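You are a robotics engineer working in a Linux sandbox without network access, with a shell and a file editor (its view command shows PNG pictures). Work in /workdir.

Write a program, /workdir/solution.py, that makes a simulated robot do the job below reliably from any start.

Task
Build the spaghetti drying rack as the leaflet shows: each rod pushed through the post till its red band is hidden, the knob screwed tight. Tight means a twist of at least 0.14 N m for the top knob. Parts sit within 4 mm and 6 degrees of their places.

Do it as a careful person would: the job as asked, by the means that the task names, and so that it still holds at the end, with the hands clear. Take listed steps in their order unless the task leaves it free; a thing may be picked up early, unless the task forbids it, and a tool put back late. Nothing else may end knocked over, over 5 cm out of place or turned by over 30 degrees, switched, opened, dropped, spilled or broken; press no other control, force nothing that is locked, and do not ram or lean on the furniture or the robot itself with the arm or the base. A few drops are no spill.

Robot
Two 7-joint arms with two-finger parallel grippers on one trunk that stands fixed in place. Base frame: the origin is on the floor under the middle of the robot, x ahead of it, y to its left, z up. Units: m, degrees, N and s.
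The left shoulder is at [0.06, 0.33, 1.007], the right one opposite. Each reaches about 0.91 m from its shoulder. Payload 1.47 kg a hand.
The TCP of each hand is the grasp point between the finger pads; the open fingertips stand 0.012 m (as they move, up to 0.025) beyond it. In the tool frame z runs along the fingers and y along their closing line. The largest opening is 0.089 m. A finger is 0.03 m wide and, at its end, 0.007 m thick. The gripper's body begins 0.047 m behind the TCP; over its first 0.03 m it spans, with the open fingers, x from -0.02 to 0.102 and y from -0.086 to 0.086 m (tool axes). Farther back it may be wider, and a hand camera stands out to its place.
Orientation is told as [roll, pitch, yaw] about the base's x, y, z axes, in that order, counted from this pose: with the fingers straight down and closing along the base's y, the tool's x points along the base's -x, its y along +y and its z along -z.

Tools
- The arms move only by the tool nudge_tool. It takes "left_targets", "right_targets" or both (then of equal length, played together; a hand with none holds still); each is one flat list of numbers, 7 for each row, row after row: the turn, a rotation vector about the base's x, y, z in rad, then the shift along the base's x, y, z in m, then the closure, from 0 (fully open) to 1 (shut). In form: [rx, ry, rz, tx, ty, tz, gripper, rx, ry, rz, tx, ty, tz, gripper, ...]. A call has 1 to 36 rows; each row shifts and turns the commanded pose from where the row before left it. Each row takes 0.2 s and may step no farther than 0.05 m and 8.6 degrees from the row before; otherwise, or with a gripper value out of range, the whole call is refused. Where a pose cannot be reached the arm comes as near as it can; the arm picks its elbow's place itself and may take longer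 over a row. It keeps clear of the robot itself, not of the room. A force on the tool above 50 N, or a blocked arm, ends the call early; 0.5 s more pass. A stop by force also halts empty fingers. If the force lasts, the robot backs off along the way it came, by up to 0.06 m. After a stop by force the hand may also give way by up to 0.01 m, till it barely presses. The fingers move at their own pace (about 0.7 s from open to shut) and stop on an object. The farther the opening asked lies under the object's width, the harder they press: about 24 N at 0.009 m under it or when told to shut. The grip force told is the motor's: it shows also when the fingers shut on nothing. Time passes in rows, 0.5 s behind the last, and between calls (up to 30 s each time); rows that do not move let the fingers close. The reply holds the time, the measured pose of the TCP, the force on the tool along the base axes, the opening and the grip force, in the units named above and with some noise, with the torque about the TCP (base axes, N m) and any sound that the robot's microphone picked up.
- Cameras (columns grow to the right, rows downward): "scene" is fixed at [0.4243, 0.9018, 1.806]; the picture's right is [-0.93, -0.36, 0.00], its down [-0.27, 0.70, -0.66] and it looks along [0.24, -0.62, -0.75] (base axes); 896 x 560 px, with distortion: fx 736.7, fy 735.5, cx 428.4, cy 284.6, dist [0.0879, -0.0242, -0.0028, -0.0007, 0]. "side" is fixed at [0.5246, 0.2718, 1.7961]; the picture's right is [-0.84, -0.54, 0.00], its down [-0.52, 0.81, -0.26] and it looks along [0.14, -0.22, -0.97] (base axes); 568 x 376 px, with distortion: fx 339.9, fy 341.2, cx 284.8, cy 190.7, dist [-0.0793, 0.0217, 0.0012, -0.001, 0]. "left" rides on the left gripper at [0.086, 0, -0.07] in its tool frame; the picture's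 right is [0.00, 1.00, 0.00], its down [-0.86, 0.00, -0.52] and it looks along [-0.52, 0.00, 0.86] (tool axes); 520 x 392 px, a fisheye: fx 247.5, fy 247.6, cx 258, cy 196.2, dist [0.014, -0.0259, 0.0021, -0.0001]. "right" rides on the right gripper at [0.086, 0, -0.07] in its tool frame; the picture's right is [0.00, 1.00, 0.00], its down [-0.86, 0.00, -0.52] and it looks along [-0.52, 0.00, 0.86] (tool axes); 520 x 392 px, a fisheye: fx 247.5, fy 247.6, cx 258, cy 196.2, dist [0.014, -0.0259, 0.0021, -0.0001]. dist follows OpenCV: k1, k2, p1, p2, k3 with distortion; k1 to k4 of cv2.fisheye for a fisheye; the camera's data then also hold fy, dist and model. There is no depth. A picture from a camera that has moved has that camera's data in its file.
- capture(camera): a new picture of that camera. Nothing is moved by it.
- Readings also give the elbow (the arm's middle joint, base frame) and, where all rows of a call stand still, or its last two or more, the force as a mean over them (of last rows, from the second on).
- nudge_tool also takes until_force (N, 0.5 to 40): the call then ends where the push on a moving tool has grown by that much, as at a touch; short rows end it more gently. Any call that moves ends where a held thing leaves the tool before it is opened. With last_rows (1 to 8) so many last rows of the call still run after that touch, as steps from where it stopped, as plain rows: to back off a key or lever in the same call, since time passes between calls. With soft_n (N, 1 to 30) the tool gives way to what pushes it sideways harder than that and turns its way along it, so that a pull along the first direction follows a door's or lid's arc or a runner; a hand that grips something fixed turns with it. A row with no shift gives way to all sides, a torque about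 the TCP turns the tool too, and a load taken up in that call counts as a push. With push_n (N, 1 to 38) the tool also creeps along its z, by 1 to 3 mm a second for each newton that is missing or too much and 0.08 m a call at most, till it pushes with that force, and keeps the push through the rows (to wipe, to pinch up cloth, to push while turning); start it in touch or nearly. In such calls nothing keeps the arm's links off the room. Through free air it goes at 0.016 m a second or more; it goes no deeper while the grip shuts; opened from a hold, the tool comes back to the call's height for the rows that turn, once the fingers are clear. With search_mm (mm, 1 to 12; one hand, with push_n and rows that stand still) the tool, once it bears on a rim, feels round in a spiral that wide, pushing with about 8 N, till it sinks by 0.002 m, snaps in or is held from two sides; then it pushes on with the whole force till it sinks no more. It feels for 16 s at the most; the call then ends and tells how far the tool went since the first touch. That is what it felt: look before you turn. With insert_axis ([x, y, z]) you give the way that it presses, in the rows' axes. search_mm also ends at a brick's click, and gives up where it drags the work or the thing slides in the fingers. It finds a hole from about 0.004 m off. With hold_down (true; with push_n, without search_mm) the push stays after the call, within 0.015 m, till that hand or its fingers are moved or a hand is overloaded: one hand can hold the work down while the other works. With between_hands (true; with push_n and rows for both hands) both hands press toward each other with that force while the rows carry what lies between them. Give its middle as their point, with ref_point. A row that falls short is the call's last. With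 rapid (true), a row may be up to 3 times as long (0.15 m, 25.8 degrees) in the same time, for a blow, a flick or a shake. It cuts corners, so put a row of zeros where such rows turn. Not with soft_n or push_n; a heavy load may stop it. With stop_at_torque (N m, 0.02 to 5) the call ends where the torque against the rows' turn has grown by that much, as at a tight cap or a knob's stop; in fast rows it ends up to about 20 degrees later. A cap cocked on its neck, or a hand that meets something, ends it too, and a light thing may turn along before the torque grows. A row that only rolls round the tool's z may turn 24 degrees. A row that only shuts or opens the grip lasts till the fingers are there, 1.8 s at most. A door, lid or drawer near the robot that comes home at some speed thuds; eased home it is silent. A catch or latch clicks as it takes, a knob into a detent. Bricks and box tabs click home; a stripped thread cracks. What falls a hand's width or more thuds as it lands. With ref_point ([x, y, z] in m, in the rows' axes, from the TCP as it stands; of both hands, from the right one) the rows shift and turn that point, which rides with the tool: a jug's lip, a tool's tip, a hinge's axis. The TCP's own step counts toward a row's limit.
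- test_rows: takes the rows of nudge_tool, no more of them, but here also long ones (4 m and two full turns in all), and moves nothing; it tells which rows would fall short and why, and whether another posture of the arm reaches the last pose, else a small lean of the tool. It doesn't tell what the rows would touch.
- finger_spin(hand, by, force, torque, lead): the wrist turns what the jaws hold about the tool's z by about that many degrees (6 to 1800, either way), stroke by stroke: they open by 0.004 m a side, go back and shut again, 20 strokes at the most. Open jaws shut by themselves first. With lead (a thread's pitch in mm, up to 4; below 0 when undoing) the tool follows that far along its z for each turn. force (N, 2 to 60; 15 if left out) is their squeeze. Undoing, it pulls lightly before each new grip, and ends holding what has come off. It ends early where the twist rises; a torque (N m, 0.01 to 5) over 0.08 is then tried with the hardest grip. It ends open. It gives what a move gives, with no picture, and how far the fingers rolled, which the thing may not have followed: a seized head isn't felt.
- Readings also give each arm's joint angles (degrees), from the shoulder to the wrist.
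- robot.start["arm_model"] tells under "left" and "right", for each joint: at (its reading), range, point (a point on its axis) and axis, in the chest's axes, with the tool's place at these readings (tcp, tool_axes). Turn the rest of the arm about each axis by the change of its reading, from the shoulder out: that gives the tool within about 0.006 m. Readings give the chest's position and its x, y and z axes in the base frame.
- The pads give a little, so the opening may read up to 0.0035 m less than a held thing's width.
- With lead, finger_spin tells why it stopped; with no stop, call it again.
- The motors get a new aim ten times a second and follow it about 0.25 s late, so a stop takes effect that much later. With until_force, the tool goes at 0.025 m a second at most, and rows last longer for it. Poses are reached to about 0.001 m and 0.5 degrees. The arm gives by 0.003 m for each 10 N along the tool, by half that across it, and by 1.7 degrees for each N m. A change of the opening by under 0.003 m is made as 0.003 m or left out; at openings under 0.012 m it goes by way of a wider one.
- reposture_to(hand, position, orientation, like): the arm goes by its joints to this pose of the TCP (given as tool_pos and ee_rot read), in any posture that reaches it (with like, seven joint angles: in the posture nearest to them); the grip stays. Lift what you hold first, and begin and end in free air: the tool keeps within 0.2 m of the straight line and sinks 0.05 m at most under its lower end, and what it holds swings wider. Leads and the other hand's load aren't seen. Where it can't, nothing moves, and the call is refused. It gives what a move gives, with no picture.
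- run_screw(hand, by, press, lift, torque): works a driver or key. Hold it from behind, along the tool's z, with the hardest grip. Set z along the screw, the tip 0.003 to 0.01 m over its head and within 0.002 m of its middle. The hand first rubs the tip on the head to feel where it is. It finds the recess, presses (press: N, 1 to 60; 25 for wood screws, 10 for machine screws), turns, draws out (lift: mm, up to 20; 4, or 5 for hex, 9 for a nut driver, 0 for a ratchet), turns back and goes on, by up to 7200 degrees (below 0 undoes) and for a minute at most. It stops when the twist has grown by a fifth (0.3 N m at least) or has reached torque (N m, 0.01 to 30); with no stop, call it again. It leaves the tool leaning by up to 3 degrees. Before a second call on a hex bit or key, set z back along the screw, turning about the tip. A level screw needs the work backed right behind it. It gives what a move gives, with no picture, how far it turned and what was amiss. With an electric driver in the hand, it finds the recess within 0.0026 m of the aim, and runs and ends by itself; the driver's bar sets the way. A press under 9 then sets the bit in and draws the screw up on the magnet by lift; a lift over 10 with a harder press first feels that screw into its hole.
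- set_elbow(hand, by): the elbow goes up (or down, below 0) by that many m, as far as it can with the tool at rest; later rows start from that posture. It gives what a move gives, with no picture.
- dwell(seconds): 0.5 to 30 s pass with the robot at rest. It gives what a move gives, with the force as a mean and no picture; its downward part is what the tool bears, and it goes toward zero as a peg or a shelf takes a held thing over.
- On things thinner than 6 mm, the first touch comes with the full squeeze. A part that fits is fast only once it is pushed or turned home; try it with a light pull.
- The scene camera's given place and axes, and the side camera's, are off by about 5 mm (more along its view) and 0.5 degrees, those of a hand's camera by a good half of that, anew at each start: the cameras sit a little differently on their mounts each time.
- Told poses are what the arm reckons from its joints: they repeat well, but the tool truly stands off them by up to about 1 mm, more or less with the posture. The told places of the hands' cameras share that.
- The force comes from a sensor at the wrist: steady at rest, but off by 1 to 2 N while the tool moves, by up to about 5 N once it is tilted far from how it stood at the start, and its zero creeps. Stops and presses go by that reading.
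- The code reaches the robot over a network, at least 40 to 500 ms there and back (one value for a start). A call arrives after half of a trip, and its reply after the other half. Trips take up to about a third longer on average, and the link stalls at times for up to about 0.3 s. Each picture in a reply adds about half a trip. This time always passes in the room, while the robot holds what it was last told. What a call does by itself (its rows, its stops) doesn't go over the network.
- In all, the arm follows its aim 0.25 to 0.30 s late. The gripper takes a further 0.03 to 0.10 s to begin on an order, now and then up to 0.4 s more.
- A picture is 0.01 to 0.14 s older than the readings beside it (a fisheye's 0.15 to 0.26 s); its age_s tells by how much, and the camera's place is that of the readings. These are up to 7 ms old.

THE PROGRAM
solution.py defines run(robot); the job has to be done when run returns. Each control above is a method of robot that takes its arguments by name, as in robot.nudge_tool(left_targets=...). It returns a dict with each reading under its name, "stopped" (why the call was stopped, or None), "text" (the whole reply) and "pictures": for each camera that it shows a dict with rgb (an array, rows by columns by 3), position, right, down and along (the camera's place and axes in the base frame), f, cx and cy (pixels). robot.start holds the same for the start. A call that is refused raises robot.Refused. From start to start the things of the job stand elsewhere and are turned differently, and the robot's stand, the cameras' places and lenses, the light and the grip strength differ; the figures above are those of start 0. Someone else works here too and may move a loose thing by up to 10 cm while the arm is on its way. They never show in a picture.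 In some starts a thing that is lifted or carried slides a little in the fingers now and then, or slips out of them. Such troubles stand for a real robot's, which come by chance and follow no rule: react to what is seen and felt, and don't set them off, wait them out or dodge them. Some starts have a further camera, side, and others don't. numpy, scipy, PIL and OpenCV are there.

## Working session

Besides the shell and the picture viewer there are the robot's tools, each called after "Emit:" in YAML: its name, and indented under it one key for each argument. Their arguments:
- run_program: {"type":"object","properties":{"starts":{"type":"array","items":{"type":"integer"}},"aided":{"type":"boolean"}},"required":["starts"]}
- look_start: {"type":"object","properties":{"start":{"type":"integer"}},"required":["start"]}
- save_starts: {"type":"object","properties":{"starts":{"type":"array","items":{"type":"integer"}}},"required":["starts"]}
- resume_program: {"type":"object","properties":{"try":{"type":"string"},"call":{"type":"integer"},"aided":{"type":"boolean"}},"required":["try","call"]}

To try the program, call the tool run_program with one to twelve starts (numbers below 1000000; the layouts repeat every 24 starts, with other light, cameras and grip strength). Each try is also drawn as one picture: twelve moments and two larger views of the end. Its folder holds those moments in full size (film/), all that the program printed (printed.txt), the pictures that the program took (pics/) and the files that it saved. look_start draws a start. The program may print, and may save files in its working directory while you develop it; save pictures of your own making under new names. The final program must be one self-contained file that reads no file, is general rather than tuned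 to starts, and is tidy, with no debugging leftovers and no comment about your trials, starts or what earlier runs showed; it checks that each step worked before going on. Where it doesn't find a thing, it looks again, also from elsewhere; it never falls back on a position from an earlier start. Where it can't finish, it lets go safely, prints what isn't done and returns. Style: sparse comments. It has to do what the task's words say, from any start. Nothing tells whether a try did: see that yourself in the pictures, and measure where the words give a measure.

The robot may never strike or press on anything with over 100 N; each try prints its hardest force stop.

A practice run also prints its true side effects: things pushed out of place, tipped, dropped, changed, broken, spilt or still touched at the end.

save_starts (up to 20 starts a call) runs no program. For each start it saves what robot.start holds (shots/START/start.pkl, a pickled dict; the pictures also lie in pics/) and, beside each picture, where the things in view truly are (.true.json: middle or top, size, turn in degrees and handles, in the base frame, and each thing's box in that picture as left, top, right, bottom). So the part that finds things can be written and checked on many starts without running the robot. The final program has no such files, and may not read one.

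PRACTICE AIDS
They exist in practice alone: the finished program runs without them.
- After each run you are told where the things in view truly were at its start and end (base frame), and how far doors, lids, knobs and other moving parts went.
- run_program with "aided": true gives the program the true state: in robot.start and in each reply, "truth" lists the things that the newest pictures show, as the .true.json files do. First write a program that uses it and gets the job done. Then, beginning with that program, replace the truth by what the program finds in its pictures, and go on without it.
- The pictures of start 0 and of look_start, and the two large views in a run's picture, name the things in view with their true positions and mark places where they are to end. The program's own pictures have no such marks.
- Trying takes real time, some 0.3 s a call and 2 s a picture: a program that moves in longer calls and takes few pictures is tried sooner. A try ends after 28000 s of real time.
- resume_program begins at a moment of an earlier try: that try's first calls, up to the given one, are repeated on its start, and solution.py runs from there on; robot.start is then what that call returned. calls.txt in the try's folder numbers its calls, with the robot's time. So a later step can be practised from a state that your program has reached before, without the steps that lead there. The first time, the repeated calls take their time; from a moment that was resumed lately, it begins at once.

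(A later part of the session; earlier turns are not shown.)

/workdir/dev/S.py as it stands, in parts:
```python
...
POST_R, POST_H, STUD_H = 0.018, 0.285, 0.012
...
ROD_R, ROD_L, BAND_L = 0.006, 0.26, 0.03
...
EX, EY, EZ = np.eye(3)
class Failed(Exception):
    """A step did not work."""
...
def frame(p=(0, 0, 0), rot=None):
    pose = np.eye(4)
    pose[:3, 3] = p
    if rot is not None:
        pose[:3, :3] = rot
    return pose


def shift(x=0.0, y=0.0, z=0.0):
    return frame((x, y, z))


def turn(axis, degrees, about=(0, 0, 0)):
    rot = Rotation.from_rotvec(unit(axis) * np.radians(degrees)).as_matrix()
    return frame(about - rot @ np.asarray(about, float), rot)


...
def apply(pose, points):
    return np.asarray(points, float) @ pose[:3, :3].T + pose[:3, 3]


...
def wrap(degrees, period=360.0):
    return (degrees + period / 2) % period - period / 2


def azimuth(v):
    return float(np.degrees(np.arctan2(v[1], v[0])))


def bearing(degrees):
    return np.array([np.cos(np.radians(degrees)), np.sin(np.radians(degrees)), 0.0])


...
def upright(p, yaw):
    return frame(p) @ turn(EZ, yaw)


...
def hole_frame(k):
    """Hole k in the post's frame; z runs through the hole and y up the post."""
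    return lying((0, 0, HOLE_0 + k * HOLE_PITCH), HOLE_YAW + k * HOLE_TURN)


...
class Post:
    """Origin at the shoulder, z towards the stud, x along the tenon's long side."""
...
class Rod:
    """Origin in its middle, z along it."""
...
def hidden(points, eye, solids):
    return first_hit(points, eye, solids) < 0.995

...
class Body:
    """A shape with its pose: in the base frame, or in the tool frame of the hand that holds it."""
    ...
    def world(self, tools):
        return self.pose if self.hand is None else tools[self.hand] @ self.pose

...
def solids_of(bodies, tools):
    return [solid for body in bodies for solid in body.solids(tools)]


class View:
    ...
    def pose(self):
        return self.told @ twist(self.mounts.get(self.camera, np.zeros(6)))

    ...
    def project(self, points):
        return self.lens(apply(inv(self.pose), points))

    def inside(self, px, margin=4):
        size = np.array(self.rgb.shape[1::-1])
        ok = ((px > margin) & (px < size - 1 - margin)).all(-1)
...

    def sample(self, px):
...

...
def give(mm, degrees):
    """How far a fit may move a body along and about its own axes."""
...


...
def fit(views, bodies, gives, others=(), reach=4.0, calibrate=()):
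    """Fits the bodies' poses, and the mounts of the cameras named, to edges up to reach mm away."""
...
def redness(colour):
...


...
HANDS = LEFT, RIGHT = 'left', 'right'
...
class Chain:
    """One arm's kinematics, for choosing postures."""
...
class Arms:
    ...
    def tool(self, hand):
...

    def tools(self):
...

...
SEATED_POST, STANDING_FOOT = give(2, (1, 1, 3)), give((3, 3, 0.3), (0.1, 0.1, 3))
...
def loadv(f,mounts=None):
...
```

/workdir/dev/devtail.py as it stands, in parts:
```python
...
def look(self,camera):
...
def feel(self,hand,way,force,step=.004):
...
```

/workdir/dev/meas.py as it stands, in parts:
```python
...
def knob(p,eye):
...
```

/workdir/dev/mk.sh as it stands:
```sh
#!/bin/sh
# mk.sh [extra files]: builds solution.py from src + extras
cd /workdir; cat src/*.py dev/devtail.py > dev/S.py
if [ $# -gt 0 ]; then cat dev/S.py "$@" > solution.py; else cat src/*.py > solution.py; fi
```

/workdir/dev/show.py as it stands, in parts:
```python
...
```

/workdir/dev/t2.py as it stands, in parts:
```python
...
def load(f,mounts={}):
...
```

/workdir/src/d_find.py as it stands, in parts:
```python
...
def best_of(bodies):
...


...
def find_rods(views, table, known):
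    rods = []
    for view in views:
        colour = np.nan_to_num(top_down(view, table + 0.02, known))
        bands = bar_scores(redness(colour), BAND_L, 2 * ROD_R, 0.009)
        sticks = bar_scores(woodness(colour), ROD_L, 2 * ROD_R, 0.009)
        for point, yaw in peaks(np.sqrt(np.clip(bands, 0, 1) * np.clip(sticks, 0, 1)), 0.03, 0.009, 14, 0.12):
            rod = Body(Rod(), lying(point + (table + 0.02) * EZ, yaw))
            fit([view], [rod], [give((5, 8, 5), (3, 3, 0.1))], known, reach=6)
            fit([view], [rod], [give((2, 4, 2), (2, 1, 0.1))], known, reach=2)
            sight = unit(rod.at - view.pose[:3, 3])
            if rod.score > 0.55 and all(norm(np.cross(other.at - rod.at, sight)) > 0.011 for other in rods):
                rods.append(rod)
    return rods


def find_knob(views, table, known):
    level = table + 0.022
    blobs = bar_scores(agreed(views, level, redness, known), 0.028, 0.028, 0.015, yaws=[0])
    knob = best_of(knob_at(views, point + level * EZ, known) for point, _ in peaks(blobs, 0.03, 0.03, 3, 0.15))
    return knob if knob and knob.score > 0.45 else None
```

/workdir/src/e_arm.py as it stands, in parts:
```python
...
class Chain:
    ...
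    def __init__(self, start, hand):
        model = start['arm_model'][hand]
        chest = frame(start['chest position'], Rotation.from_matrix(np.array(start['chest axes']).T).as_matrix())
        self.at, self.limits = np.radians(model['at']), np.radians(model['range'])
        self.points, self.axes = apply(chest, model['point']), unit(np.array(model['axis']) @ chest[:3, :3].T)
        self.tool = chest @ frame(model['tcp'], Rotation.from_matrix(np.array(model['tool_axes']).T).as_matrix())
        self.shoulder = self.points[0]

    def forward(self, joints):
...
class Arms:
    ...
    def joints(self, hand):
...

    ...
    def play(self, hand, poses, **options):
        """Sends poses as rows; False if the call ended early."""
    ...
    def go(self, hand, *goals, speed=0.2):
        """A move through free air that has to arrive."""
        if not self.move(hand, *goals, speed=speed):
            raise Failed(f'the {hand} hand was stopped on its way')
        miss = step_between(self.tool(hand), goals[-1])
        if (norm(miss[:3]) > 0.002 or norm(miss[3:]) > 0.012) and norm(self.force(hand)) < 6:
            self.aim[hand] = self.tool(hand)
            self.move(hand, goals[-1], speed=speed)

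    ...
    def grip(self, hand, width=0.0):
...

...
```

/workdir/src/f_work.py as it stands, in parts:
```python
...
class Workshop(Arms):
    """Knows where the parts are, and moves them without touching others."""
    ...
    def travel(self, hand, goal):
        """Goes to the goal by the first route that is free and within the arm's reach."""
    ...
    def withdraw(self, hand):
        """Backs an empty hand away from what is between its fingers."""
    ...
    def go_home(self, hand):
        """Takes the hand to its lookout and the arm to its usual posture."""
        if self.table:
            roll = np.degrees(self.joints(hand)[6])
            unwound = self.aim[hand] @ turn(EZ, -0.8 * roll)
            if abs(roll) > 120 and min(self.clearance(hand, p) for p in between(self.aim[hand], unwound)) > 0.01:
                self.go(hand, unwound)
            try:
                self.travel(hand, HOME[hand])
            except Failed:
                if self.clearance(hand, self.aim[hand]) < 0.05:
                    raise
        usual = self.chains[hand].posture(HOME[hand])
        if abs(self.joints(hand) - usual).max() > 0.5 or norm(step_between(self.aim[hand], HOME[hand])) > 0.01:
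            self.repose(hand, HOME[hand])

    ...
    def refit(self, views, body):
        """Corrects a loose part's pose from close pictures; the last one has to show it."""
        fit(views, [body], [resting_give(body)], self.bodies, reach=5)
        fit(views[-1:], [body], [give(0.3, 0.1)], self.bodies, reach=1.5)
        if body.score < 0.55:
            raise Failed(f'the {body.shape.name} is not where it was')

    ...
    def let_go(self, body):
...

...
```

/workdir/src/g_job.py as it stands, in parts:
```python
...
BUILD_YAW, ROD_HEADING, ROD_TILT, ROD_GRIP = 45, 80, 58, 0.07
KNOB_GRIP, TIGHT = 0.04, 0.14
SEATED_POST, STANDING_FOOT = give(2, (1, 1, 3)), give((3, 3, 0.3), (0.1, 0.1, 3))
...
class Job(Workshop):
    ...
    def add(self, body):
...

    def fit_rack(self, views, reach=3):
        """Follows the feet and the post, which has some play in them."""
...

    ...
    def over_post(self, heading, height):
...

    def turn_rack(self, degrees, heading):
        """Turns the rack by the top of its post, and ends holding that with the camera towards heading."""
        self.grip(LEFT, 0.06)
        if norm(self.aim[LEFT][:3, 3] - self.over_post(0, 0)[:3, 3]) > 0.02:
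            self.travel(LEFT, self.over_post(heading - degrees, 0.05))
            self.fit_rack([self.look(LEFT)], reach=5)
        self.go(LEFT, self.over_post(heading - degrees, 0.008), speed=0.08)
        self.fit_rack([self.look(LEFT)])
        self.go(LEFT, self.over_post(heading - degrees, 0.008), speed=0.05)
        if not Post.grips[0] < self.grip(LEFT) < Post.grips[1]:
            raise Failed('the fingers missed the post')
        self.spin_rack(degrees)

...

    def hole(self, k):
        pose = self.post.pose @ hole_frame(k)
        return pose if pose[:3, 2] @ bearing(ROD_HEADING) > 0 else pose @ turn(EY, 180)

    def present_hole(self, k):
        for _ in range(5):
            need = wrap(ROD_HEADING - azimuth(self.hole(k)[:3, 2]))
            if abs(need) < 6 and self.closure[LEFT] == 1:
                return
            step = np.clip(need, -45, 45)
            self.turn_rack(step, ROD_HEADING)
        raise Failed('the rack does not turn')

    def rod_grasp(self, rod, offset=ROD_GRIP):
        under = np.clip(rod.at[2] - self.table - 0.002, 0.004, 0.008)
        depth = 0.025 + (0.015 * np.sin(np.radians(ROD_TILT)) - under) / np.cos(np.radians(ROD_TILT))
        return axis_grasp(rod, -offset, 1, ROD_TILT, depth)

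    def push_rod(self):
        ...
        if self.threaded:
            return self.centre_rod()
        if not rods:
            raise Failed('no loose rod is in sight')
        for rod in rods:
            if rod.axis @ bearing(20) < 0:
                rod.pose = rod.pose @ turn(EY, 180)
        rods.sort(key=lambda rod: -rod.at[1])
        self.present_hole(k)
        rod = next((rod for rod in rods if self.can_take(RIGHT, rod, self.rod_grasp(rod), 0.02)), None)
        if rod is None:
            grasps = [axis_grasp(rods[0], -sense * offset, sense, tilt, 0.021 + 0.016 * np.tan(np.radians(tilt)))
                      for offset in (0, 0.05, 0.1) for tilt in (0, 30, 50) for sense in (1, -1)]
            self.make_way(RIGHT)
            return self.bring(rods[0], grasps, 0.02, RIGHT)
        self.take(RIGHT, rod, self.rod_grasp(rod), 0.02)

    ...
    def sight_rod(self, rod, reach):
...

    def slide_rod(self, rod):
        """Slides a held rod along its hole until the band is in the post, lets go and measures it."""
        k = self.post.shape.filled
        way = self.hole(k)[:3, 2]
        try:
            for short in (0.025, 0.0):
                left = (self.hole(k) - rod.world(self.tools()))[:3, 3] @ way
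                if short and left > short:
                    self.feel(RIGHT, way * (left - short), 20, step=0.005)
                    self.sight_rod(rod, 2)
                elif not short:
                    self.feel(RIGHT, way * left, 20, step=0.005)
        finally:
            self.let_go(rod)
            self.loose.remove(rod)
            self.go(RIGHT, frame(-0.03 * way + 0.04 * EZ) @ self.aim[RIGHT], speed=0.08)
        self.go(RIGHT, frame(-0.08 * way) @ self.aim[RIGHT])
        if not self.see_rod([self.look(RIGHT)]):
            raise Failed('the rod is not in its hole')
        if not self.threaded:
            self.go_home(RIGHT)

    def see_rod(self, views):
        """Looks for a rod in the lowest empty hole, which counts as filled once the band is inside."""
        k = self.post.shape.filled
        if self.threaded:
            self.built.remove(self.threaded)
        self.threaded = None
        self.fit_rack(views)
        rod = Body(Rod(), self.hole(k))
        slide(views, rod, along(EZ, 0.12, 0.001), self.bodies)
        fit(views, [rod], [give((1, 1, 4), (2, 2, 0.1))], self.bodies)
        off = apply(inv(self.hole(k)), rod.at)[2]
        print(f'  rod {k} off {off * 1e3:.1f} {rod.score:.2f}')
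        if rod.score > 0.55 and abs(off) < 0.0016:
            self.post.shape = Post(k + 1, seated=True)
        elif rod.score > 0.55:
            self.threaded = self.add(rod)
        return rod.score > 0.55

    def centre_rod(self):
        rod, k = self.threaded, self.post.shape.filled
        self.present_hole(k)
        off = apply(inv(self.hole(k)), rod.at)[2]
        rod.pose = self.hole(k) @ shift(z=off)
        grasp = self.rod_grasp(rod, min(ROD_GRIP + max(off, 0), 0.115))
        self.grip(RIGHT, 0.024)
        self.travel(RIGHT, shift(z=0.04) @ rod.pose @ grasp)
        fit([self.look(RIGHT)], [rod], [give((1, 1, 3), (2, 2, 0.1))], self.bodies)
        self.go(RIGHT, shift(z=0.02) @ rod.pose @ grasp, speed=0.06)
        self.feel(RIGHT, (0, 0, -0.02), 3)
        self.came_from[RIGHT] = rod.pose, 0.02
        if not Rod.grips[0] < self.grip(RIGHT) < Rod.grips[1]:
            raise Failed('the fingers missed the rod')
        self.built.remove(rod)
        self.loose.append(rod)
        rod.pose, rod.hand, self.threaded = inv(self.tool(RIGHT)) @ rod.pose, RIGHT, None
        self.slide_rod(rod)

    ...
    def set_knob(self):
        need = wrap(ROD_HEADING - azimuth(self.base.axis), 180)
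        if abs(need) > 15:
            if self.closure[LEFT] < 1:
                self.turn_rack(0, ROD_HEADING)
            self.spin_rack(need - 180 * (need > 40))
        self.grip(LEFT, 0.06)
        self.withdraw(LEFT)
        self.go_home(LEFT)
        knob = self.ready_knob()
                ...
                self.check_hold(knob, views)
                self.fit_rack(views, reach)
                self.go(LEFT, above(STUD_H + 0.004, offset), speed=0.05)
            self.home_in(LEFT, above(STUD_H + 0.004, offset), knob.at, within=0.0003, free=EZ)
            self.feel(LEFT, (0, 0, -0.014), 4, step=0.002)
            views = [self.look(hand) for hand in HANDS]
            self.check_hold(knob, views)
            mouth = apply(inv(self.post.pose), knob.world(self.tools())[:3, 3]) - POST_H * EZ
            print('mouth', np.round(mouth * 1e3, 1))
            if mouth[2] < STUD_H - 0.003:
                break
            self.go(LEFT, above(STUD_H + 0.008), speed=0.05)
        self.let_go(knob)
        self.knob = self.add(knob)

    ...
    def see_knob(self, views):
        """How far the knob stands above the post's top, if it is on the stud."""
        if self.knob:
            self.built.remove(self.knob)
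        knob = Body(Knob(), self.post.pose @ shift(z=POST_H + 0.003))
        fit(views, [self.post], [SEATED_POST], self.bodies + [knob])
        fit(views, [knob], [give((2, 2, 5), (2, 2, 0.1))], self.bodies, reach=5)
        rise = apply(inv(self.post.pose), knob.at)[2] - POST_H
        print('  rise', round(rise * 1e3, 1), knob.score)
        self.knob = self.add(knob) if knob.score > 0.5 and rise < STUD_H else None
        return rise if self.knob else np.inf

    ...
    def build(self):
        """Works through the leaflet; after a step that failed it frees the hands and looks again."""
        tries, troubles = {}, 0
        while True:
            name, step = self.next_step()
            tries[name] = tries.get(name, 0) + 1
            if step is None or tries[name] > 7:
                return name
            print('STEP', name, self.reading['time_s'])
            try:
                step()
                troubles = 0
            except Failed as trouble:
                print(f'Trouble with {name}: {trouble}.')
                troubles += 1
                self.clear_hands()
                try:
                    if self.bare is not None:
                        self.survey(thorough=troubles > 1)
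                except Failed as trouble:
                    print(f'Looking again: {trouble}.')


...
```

View /workdir/dev/v/a.png

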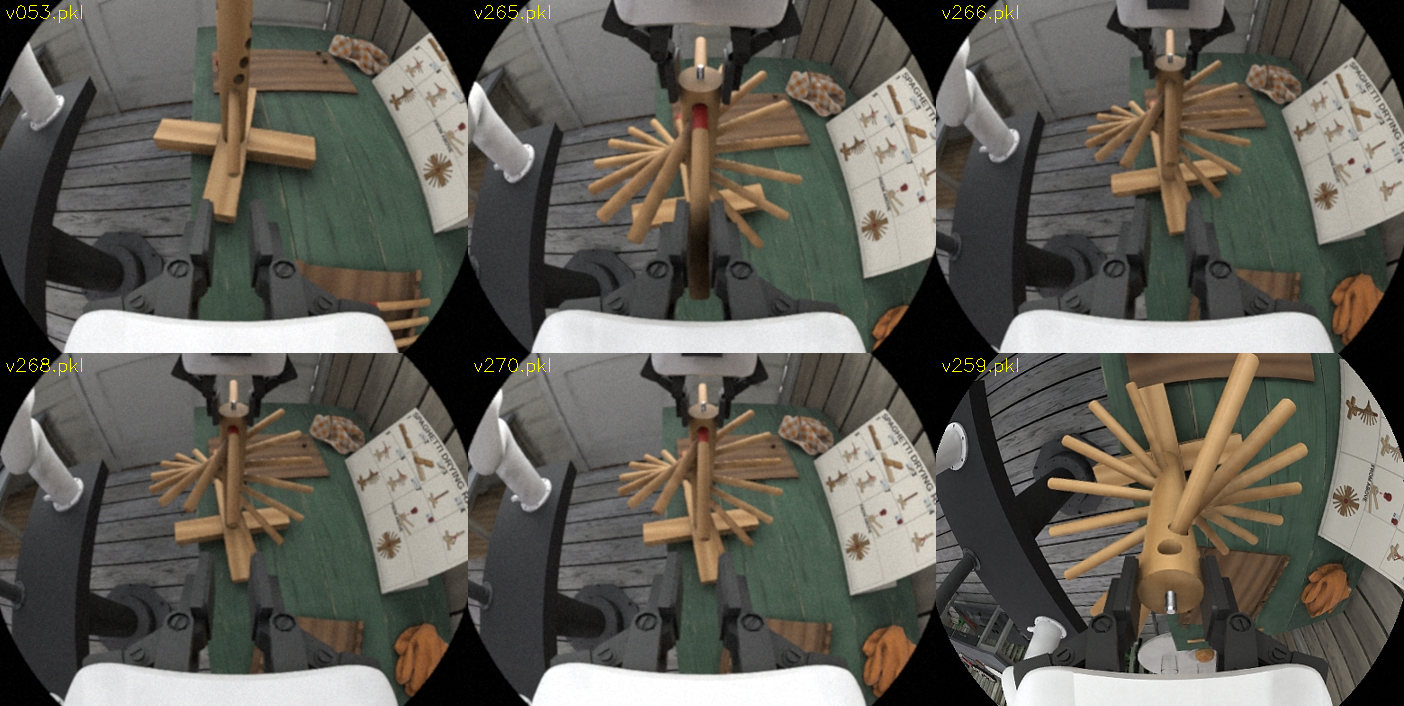

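```bash
cd /workdir; cat > dev/t1.py <<'E'
from S import *
R='../runs/021_start46/'
for n in list(range(54,61))+list(range(76,87))+list(range(154,166))+[213,214]:
    v=loadv(R+f'v{n:03d}.pkl'); T={t['name']:t for t in v.truth or [] if 'centre' in t}
    p=T.get('rack post',{}); f=T.get('lower foot',{})
    print(n,v.camera,'hand az %.1f'%azimuth(v.tools['left'][:3,0]),'w %.3f'%v.widths['left'],'post',p.get('yaw'),p.get('tilt'),'foot',f.get('yaw'))
E
cd dev; python3 t1.py; cd ..; python3 dev/show.py dev/v/a.png 0.9 3 runs/021_start46/v058.pkl runs/021_start46/v059.pkl runs/021_start46/v214.pkl
```

```text
54 left hand az -10.0 w 0.089 post 163.0 0 foot 165.0
55 right hand az -10.0 w 0.089 post 163.0 0 foot 165.0
56 scene hand az -10.0 w 0.089 post 163.0 0 foot 165.0
57 left hand az 0.1 w 0.089 post 163.0 0 foot 165.0
58 left hand az -54.9 w 0.089 post 163.0 0 foot 165.0
59 right hand az -10.0 w 0.089 post 163.0 0 foot 165.0
60 right hand az -10.0 w 0.089 post 163.0 0 foot 165.0
76 right hand az 80.1 w 0.035 post 141.0 0 foot 142.0
77 left hand az 102.2 w 0.060 post 141.0 0 foot 142.0
78 left hand az 80.4 w 0.035 post 128.0 0 foot 130.0
79 left hand az 88.4 w 0.060 post 129.0 0 foot 130.0
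80 left hand az 80.2 w 0.035 post 127.0 0 foot 128.0
81 left hand az 86.5 w 0.060 post 127.0 0 foot 128.0
82 left hand az 80.5 w 0.035 post 126.0 0 foot 128.0
83 left hand az 86.3 w 0.060 post 126.0 0 foot 128.0
84 left hand az 80.5 w 0.035 post 126.0 0 foot 128.0
85 left hand az 86.2 w 0.060 post 126.0 0 foot 128.0
86 left hand az 80.5 w 0.035 post 126.0 0 foot 127.0
154 right hand az -10.2 w 0.089 post 41.0 0 foot 42.0
155 left hand az 101.0 w 0.060 post 41.0 0 foot 42.0
156 left hand az 100.9 w 0.060 post 41.0 0 foot 42.0
157 left hand az 80.3 w 0.035 post 33.0 0 foot 34.0
158 left hand az 92.6 w 0.060 post 33.0 0 foot 34.0
159 left hand az 80.4 w 0.035 post 33.0 0 foot 34.0
160 left hand az 92.7 w 0.060 post 33.0 0 foot 34.0
161 left hand az 80.3 w 0.035 post 32.0 0 foot 34.0
162 left hand az 92.5 w 0.060 post 33.0 0 foot 34.0
163 left hand az 80.3 w 0.035 post 32.0 0 foot 34.0
164 left hand az 92.5 w 0.060 post 33.0 0 foot 34.0
165 left hand az 80.4 w 0.035 post 32.0 0 foot 34.0
213 left hand az -10.5 w 0.089 post 12.0 0 foot 13.0
214 right hand az -10.5 w 0.089 post 12.0 0 foot 13.0
```

View /workdir/dev/v/a.png

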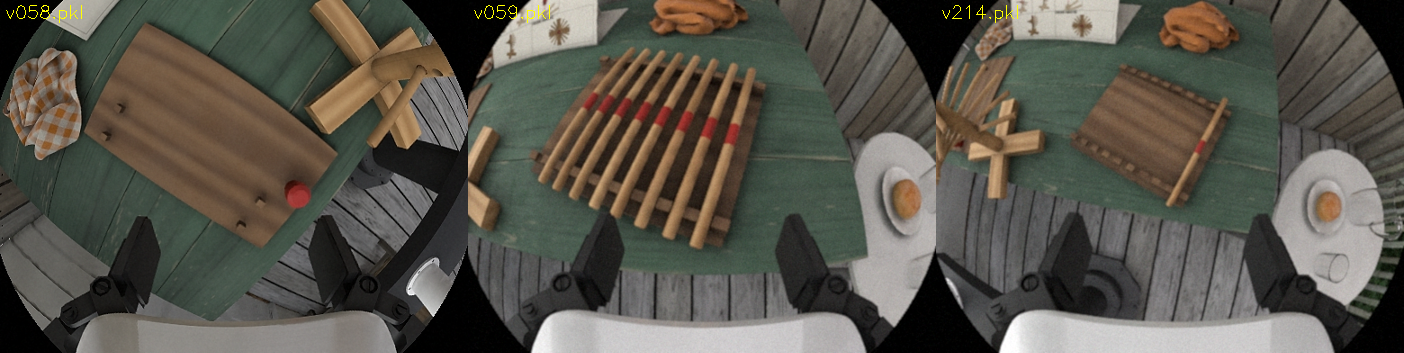

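```bash
cd /workdir; cat > dev/t1.py <<'E'
from S import *
st0=pickle.load(open('../shots/0/start.pkl','rb'))
for h in HANDS:
    c=Chain(st0,h); print(h,c.axes[6]@c.tool[:3,2],c.axes[0])
def band_offset(views, hole, others):
    s = np.arange(-ROD_L / 2, ROD_L / 2, 0.001)
    points, red = apply(hole, np.outer(s, EZ) + (ROD_R - 0.001) * EY), np.zeros(len(s))
    for view in views:
        px = view.project(points)
        seen = view.inside(px) & ~hidden(points, view.pose[:3, 3], view.solids + solids_of(others, view.tools))
        red = np.maximum(red, seen * redness(view.sample(px[None])[0]))
    print(''.join(str(min(9,int(r*10))) for r in red[70:190]))
R='../runs/021_start46/'
for n,k in ((53,0),(72,1),(99,2),(202,7),(265,8),(266,8),(268,8),(270,8),(259,7)):
    v=loadv(R+f'v{n:03d}.pkl'); T={t['name']:t for t in v.truth or [] if 'centre' in t}
    p=T['rack post']; best=[]
    for y in (0,90,180,270):
        b=Body(Post(k,True),upright(np.array(p['centre'])-0.134*EZ-0.001*EZ,p['yaw']+y)); 
        best.append(b)
    b=min(best,key=lambda b:abs(wrap(azimuth((b.pose@hole_frame(k))[:3,2])-80,180)))
    fit([v],[b],[SEATED_POST]); h=b.pose@hole_frame(k)
    if h[:3,2]@bearing(80)<0: h=h@turn(EY,180)
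    print(n,round(b.score,2),round(azimuth(h[:3,2])),end=' '); band_offset([v],h,[b])
E
cd dev; python3 t1.py
```

```text
left -0.9999999999999991 [ 0.  0. -1.]
right 0.9999999999997171 [0. 0. 1.]
53 0.63 85 000000000000000000000000000000000000000000000000000000000000000000000000000000000000000000000000000000000000000000000000
72 0.62 87 000000000000000000000000000000000000000000000000000000000000000000000000000000000000000000000000000000000000000000000000
99 0.63 87 000000000000000000000000000000000000000000000000000000000000000000000000000000000000000000000000000000000000000000000000
202 0.52 87 000000000000000000000000000000000000000000000000000000000000000000000000000000000000000000000000000000000000000000000000
265 0.55 82 000000000000000000257878888888999999999989994000000000000000000000000000000000000000000000000000000000000000000000000000
266 0.45 81 000000000000000000000000000000000000000000011000000000000000000000000000000000000000000000000000000000000000000000000000
268 0.56 81 000000000000000000000000000012367999999999996300000000000000000000000000000000000000000000000000000000000000000000000000
270 0.52 81 000000000000000011235677777789999999998999974200000000000000000000000000000000000000000000000000000000000000000000000000
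259 0.74 61 000000000000000000000000000000000000000000000000000000000000000000000000000000000000000000000000000000000000000000000000
```

```bash
cd /workdir; cat > /tmp/p1.py <<'E'
import re
def sub(f,a,b):
    s=open(f).read(); assert s.count(a)==1,(f,a,s.count(a)); open(f,'w').write(s.replace(a,b))
def between(f,a,b,new):
    s=open(f).read(); i=s.index(a); j=s.index(b,i); open(f,'w').write(s[:i]+new+s[j:])
E
cat > /tmp/e1.py <<'E'
exec(open('/tmp/p1.py').read())
G,F,D,A='src/g_job.py','src/f_work.py','src/d_find.py','src/e_arm.py'
sub(F,"""            roll = np.degrees(self.joints(hand)[6])
            unwound = self.aim[hand] @ turn(EZ, -0.8 * roll)
""","""            roll = np.degrees(self.joints(hand)[6]) * self.chains[hand].roll_sense
            unwound = self.aim[hand] @ turn(EZ, -0.8 * roll)
""")
sub(A,"        self.shoulder = self.points[0]\n","        self.shoulder, self.roll_sense = self.points[0], self.axes[6] @ self.tool[:3, 2]\n")
sub(A,"""            raise Failed(f'the {hand} hand was stopped on its way')""","""            raise Failed(f'the {hand} hand did not arrive ({self.stopped or "out of reach"})')""")
sub(D,"if rod.score > 0.55 and all(","if rod.score > 0.7 and all(")
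sub(D,"""def find_knob(""",'''def band_offset(views, hole, known):
    """How far along the hole a rod's band is from the middle, going by the red that shows; 0 if none does."""
    places = np.arange(-ROD_L / 2, ROD_L / 2, 0.001)
    points, red = apply(hole, np.outer(places, EZ) + (ROD_R - 0.001) * EY), np.zeros(len(places), bool)
    for view in views:
        px = view.project(points)
        seen = view.inside(px) & ~hidden(points, view.pose[:3, 3], view.solids + solids_of(known, view.tools))
        red |= seen & (redness(view.sample(px[None])[0]) > 0.45)
    runs = np.split(places, np.flatnonzero(np.diff(red)) + 1)[int(not red[0])::2]
    band = max(runs, key=len, default=())
    if len(band) < 2:
        return 0.0
    outer = band[abs(band).argmax()]
    return outer - np.sign(outer) * BAND_L / 2


def find_knob(''')
sub(F,"        if body.score < 0.55:\n            raise Failed(f'the {body.shape.name} is not where it was')","        if body.score < 0.6:\n            raise Failed(f'the {body.shape.name} is not where it was')")
between(G,"    def turn_rack(","    def hole(",'''    def hold_post(self, heading):
        """Takes the post by its top, with the camera towards heading."""
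        self.grip(LEFT, 0.06)
        if norm(self.aim[LEFT][:3, 3] - self.over_post(0, 0)[:3, 3]) > 0.02:
            self.travel(LEFT, self.over_post(heading, 0.05))
            self.fit_rack([self.look(LEFT)], reach=5)
        self.go(LEFT, self.over_post(heading, 0.008), speed=0.08)
        self.fit_rack([self.look(LEFT)])
        self.go(LEFT, self.over_post(heading, 0.008), speed=0.05)
        if not Post.grips[0] < self.grip(LEFT) < Post.grips[1]:
            raise Failed('the fingers missed the post')

    def spin_rack(self, degrees):
        """Turns the hand that holds the post, and sees how far the rack followed."""
        top, start = apply(self.post.pose, (0, 0, POST_H)), self.aim[LEFT]
        turns = [turn(EZ, a, top) for a in np.linspace(0, degrees, int(abs(degrees) / 3) + 2)[1:]]
        if not self.play(LEFT, [t @ start for t in turns + turns[-1:] * 2]):
            raise Failed('the rack does not turn')
        views, before = [self.look(LEFT)], self.post.pose
        tries = [Body(self.post.shape, turn(EZ, degrees - np.sign(degrees) * lag, top) @ before)
                 for lag in np.arange(0, min(abs(degrees) + 3, 25), 4)]
        for post in tries:
            fit(views, [post], [give(2, (1, 1, 4))], [self.base], reach=3)
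        self.post.pose = best_of(tries).pose
        turned = wrap(azimuth(self.post.pose[:3, 0]) - azimuth(before[:3, 0]))
        for body in self.built:
            if body is not self.post:
                body.pose = turn(EZ, turned, self.base.at) @ body.pose
        self.fit_rack(views, reach=6)

    def turn_rack(self, line):
        """Turns the rack until the direction line() lies along the rods' heading, and keeps hold of it."""
        for _ in range(10):
            need = wrap(ROD_HEADING - azimuth(line()), 180)
            ends = wrap(azimuth(self.aim[LEFT][:3, 0]) + need - ROD_HEADING)
            if self.closure[LEFT] < 1 or abs(ends) > 20:
                lead = np.sign(need) * POST_LAG * (abs(need) > 5)
                need = np.clip(need, -45, 45) + lead
                self.hold_post(ROD_HEADING - need - lead)
            if abs(need) <= 5:
                return
            self.spin_rack(need)
        raise Failed('the rack does not turn')

''')
between(G,"    def present_hole(","    def rod_grasp(","")
s=open(G).read()
s=s.replace("self.present_hole(k)","self.turn_rack(lambda: self.hole(k)[:3, 2])")
s=s.replace("KNOB_GRIP, TIGHT = 0.04, 0.14","POST_LAG, KNOB_GRIP, TIGHT = 8, 0.04, 0.14")
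open(G,'w').write(s)
between(G,"    def slide_rod(","    def centre_rod(",'''    def slide_rod(self, rod):
        """Slides a held rod along its hole until the band is in the post, lets go and looks for red."""
        k = self.post.shape.filled
        way = self.hole(k)[:3, 2]

        def slide_to(short):
            left = (self.hole(k) - rod.world(self.tools()))[:3, 3] @ way
            if self.feel(RIGHT, way * (left - short), 20, step=0.005):
                raise Failed('the rod sticks in its hole')

        try:
            slide_to(0.016)
            self.sight_rod(rod, 2)
            slide_to(0.0)
        finally:
            self.let_go(rod)
            self.loose.remove(rod)
            self.threaded = self.add(rod)
            self.go(RIGHT, frame(-0.03 * way + 0.04 * EZ) @ self.aim[RIGHT], speed=0.08)
        views = [self.look(hand) for hand in HANDS]
        self.fit_rack(views)
        self.note_rod(views)
        self.go(RIGHT, frame(-0.08 * way) @ self.aim[RIGHT])
        self.go_home(RIGHT)

    def note_rod(self, views):
        """Counts the threaded rod as done if none of its band shows."""
        k, rod = self.post.shape.filled, self.threaded
        off = band_offset(views, self.hole(k), [self.post])
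        rod.pose = self.hole(k) @ shift(z=off)
        if abs(off) < 0.002:
            self.built.remove(rod)
            self.post.shape, self.threaded = Post(k + 1, seated=True), None

    def see_rod(self, views):
        """Looks for a rod in the lowest empty hole."""
        if self.threaded:
            self.built.remove(self.threaded)
        hole, self.threaded = self.hole(self.post.shape.filled), None
        rod = Body(Rod(), hole @ shift(z=band_offset(views, hole, [self.post])))
        fit(views, [rod], [give((1, 1, 2), (2, 2, 0.1))], self.bodies)
        if rod.score > 0.5:
            self.threaded = self.add(rod)
            self.note_rod(views)

''')
between(G,"        need = wrap(ROD_HEADING - azimuth(self.base.axis), 180)","        self.grip(LEFT, 0.06)\n        self.withdraw(LEFT)","""        if abs(wrap(ROD_HEADING - azimuth(self.base.axis), 180)) > 15:
            self.turn_rack(lambda: self.base.axis)
""")
sub(G,"            print('mouth', np.round(mouth * 1e3, 1))\n","")
sub(G,"        print('  rise', round(rise * 1e3, 1), knob.score)\n","")
sub(G,"            print('STEP', name, self.reading['time_s'])\n","")
E
python3 /tmp/e1.py; cat >> dev/devtail.py <<'E'
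_ns=Job.next_step; _bo=band_offset; _sk=Job.see_knob; _sp=Job.spin_rack; _sr=Job.see_rod; _ka=knob_at; _cy=Workshop.carry; _dn=Workshop.draw_near
def ns(self):
    r=_ns(self); print('STEP',r[0],self.reading['time_s'],'call',_n[1]); return r
def band_offset(*a):
    r=_bo(*a); print(f'  band {r*1e3:.0f}'); return r
def sk(self,views):
    r=_sk(self,views); print('  rise',round(r*1e3,1),self.knob and round(self.knob.score,2)); return r
def sp(self,d):
    a=azimuth(self.post.pose[:3,0])
    try: _sp(self,d)
    finally: print(f'  spin {d:.0f} -> {wrap(azimuth(self.post.pose[:3,0])-a):.0f}; hand {azimuth(self.aim[LEFT][:3,0]):.0f}')
def knob_at(*a):
    r=_ka(*a); print(f'  knob_at {r.score:.2f} mid {np.round(r.middle,3)} axis {np.round(r.axis,2)}'); return r
def dn(self,body):
    print('  draw_near',body.shape.name,np.round(body.middle,3)); return _dn(self,body)
Job.next_step=ns; Job.see_knob=sk; Job.spin_rack=sp; Workshop.draw_near=dn
E
sed -i 's/^    if (self.stopped and .as much as was asked. not in self.stopped) or extra: print(f.  \[call {_n\[1\]} {control}\].,self.stopped or ..,extra or ..)/    if (self.stopped and "as much as was asked" not in self.stopped) or extra: print(f"  [call {_n[1]} {control} t{self.reading['"'"'time_s'"'"']}]",self.stopped or "",extra or "",*[np.round(self.reading[h+"_joint angles"]).astype(int).tolist() for h in HANDS if "reach" in self.text and h+"_targets" in kw])/' dev/devtail.py; grep -n "as much as" dev/devtail.py | cut -c1-120; sh dev/mk.sh dev/empty.py; python3 -c "import solution"; grep -n "turn_rack\|spin_rack" src/*.py
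```

```text
34:    if (self.stopped and "as much as was asked" not in self.stopped) or extra: print(f"  [call {_n[1]} {control} t{se
src/g_job.py:261:    def spin_rack(self, degrees):
src/g_job.py:279:    def turn_rack(self, line):
src/g_job.py:290:            self.spin_rack(need)
src/g_job.py:312:        self.turn_rack(lambda: self.hole(k)[:3, 2])
src/g_job.py:391:        self.turn_rack(lambda: self.hole(k)[:3, 2])
src/g_job.py:414:            self.turn_rack(lambda: self.base.axis)
```

```bash
cd /workdir; cat > /tmp/e2.py <<'E'
exec(open('/tmp/p1.py').read())
G='src/g_job.py'
between(G,"            ends = wrap(azimuth(self.aim[LEFT]","        raise Failed('the rack does not turn')\n\n    def hole","""            swing = wrap(azimuth(self.aim[LEFT][:3, 0]) - ROD_HEADING)
            if self.closure[LEFT] < 1 or abs(swing + need) > 20:
                need += np.sign(need) * POST_LAG * (abs(need) > 5)
                swing = np.clip(-1.3 * need, -60, 36)
                self.hold_post(ROD_HEADING + swing)
            if abs(need) <= 5:
                return
            self.spin_rack(np.clip(need, -20 - swing, 20 - swing))
""")
E
python3 /tmp/e2.py; sh dev/mk.sh dev/empty.py; python3 -c "import solution"; rm -rf runs/00[0-9]_* runs/01[0-6]_*
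```

```text
(no output)
```

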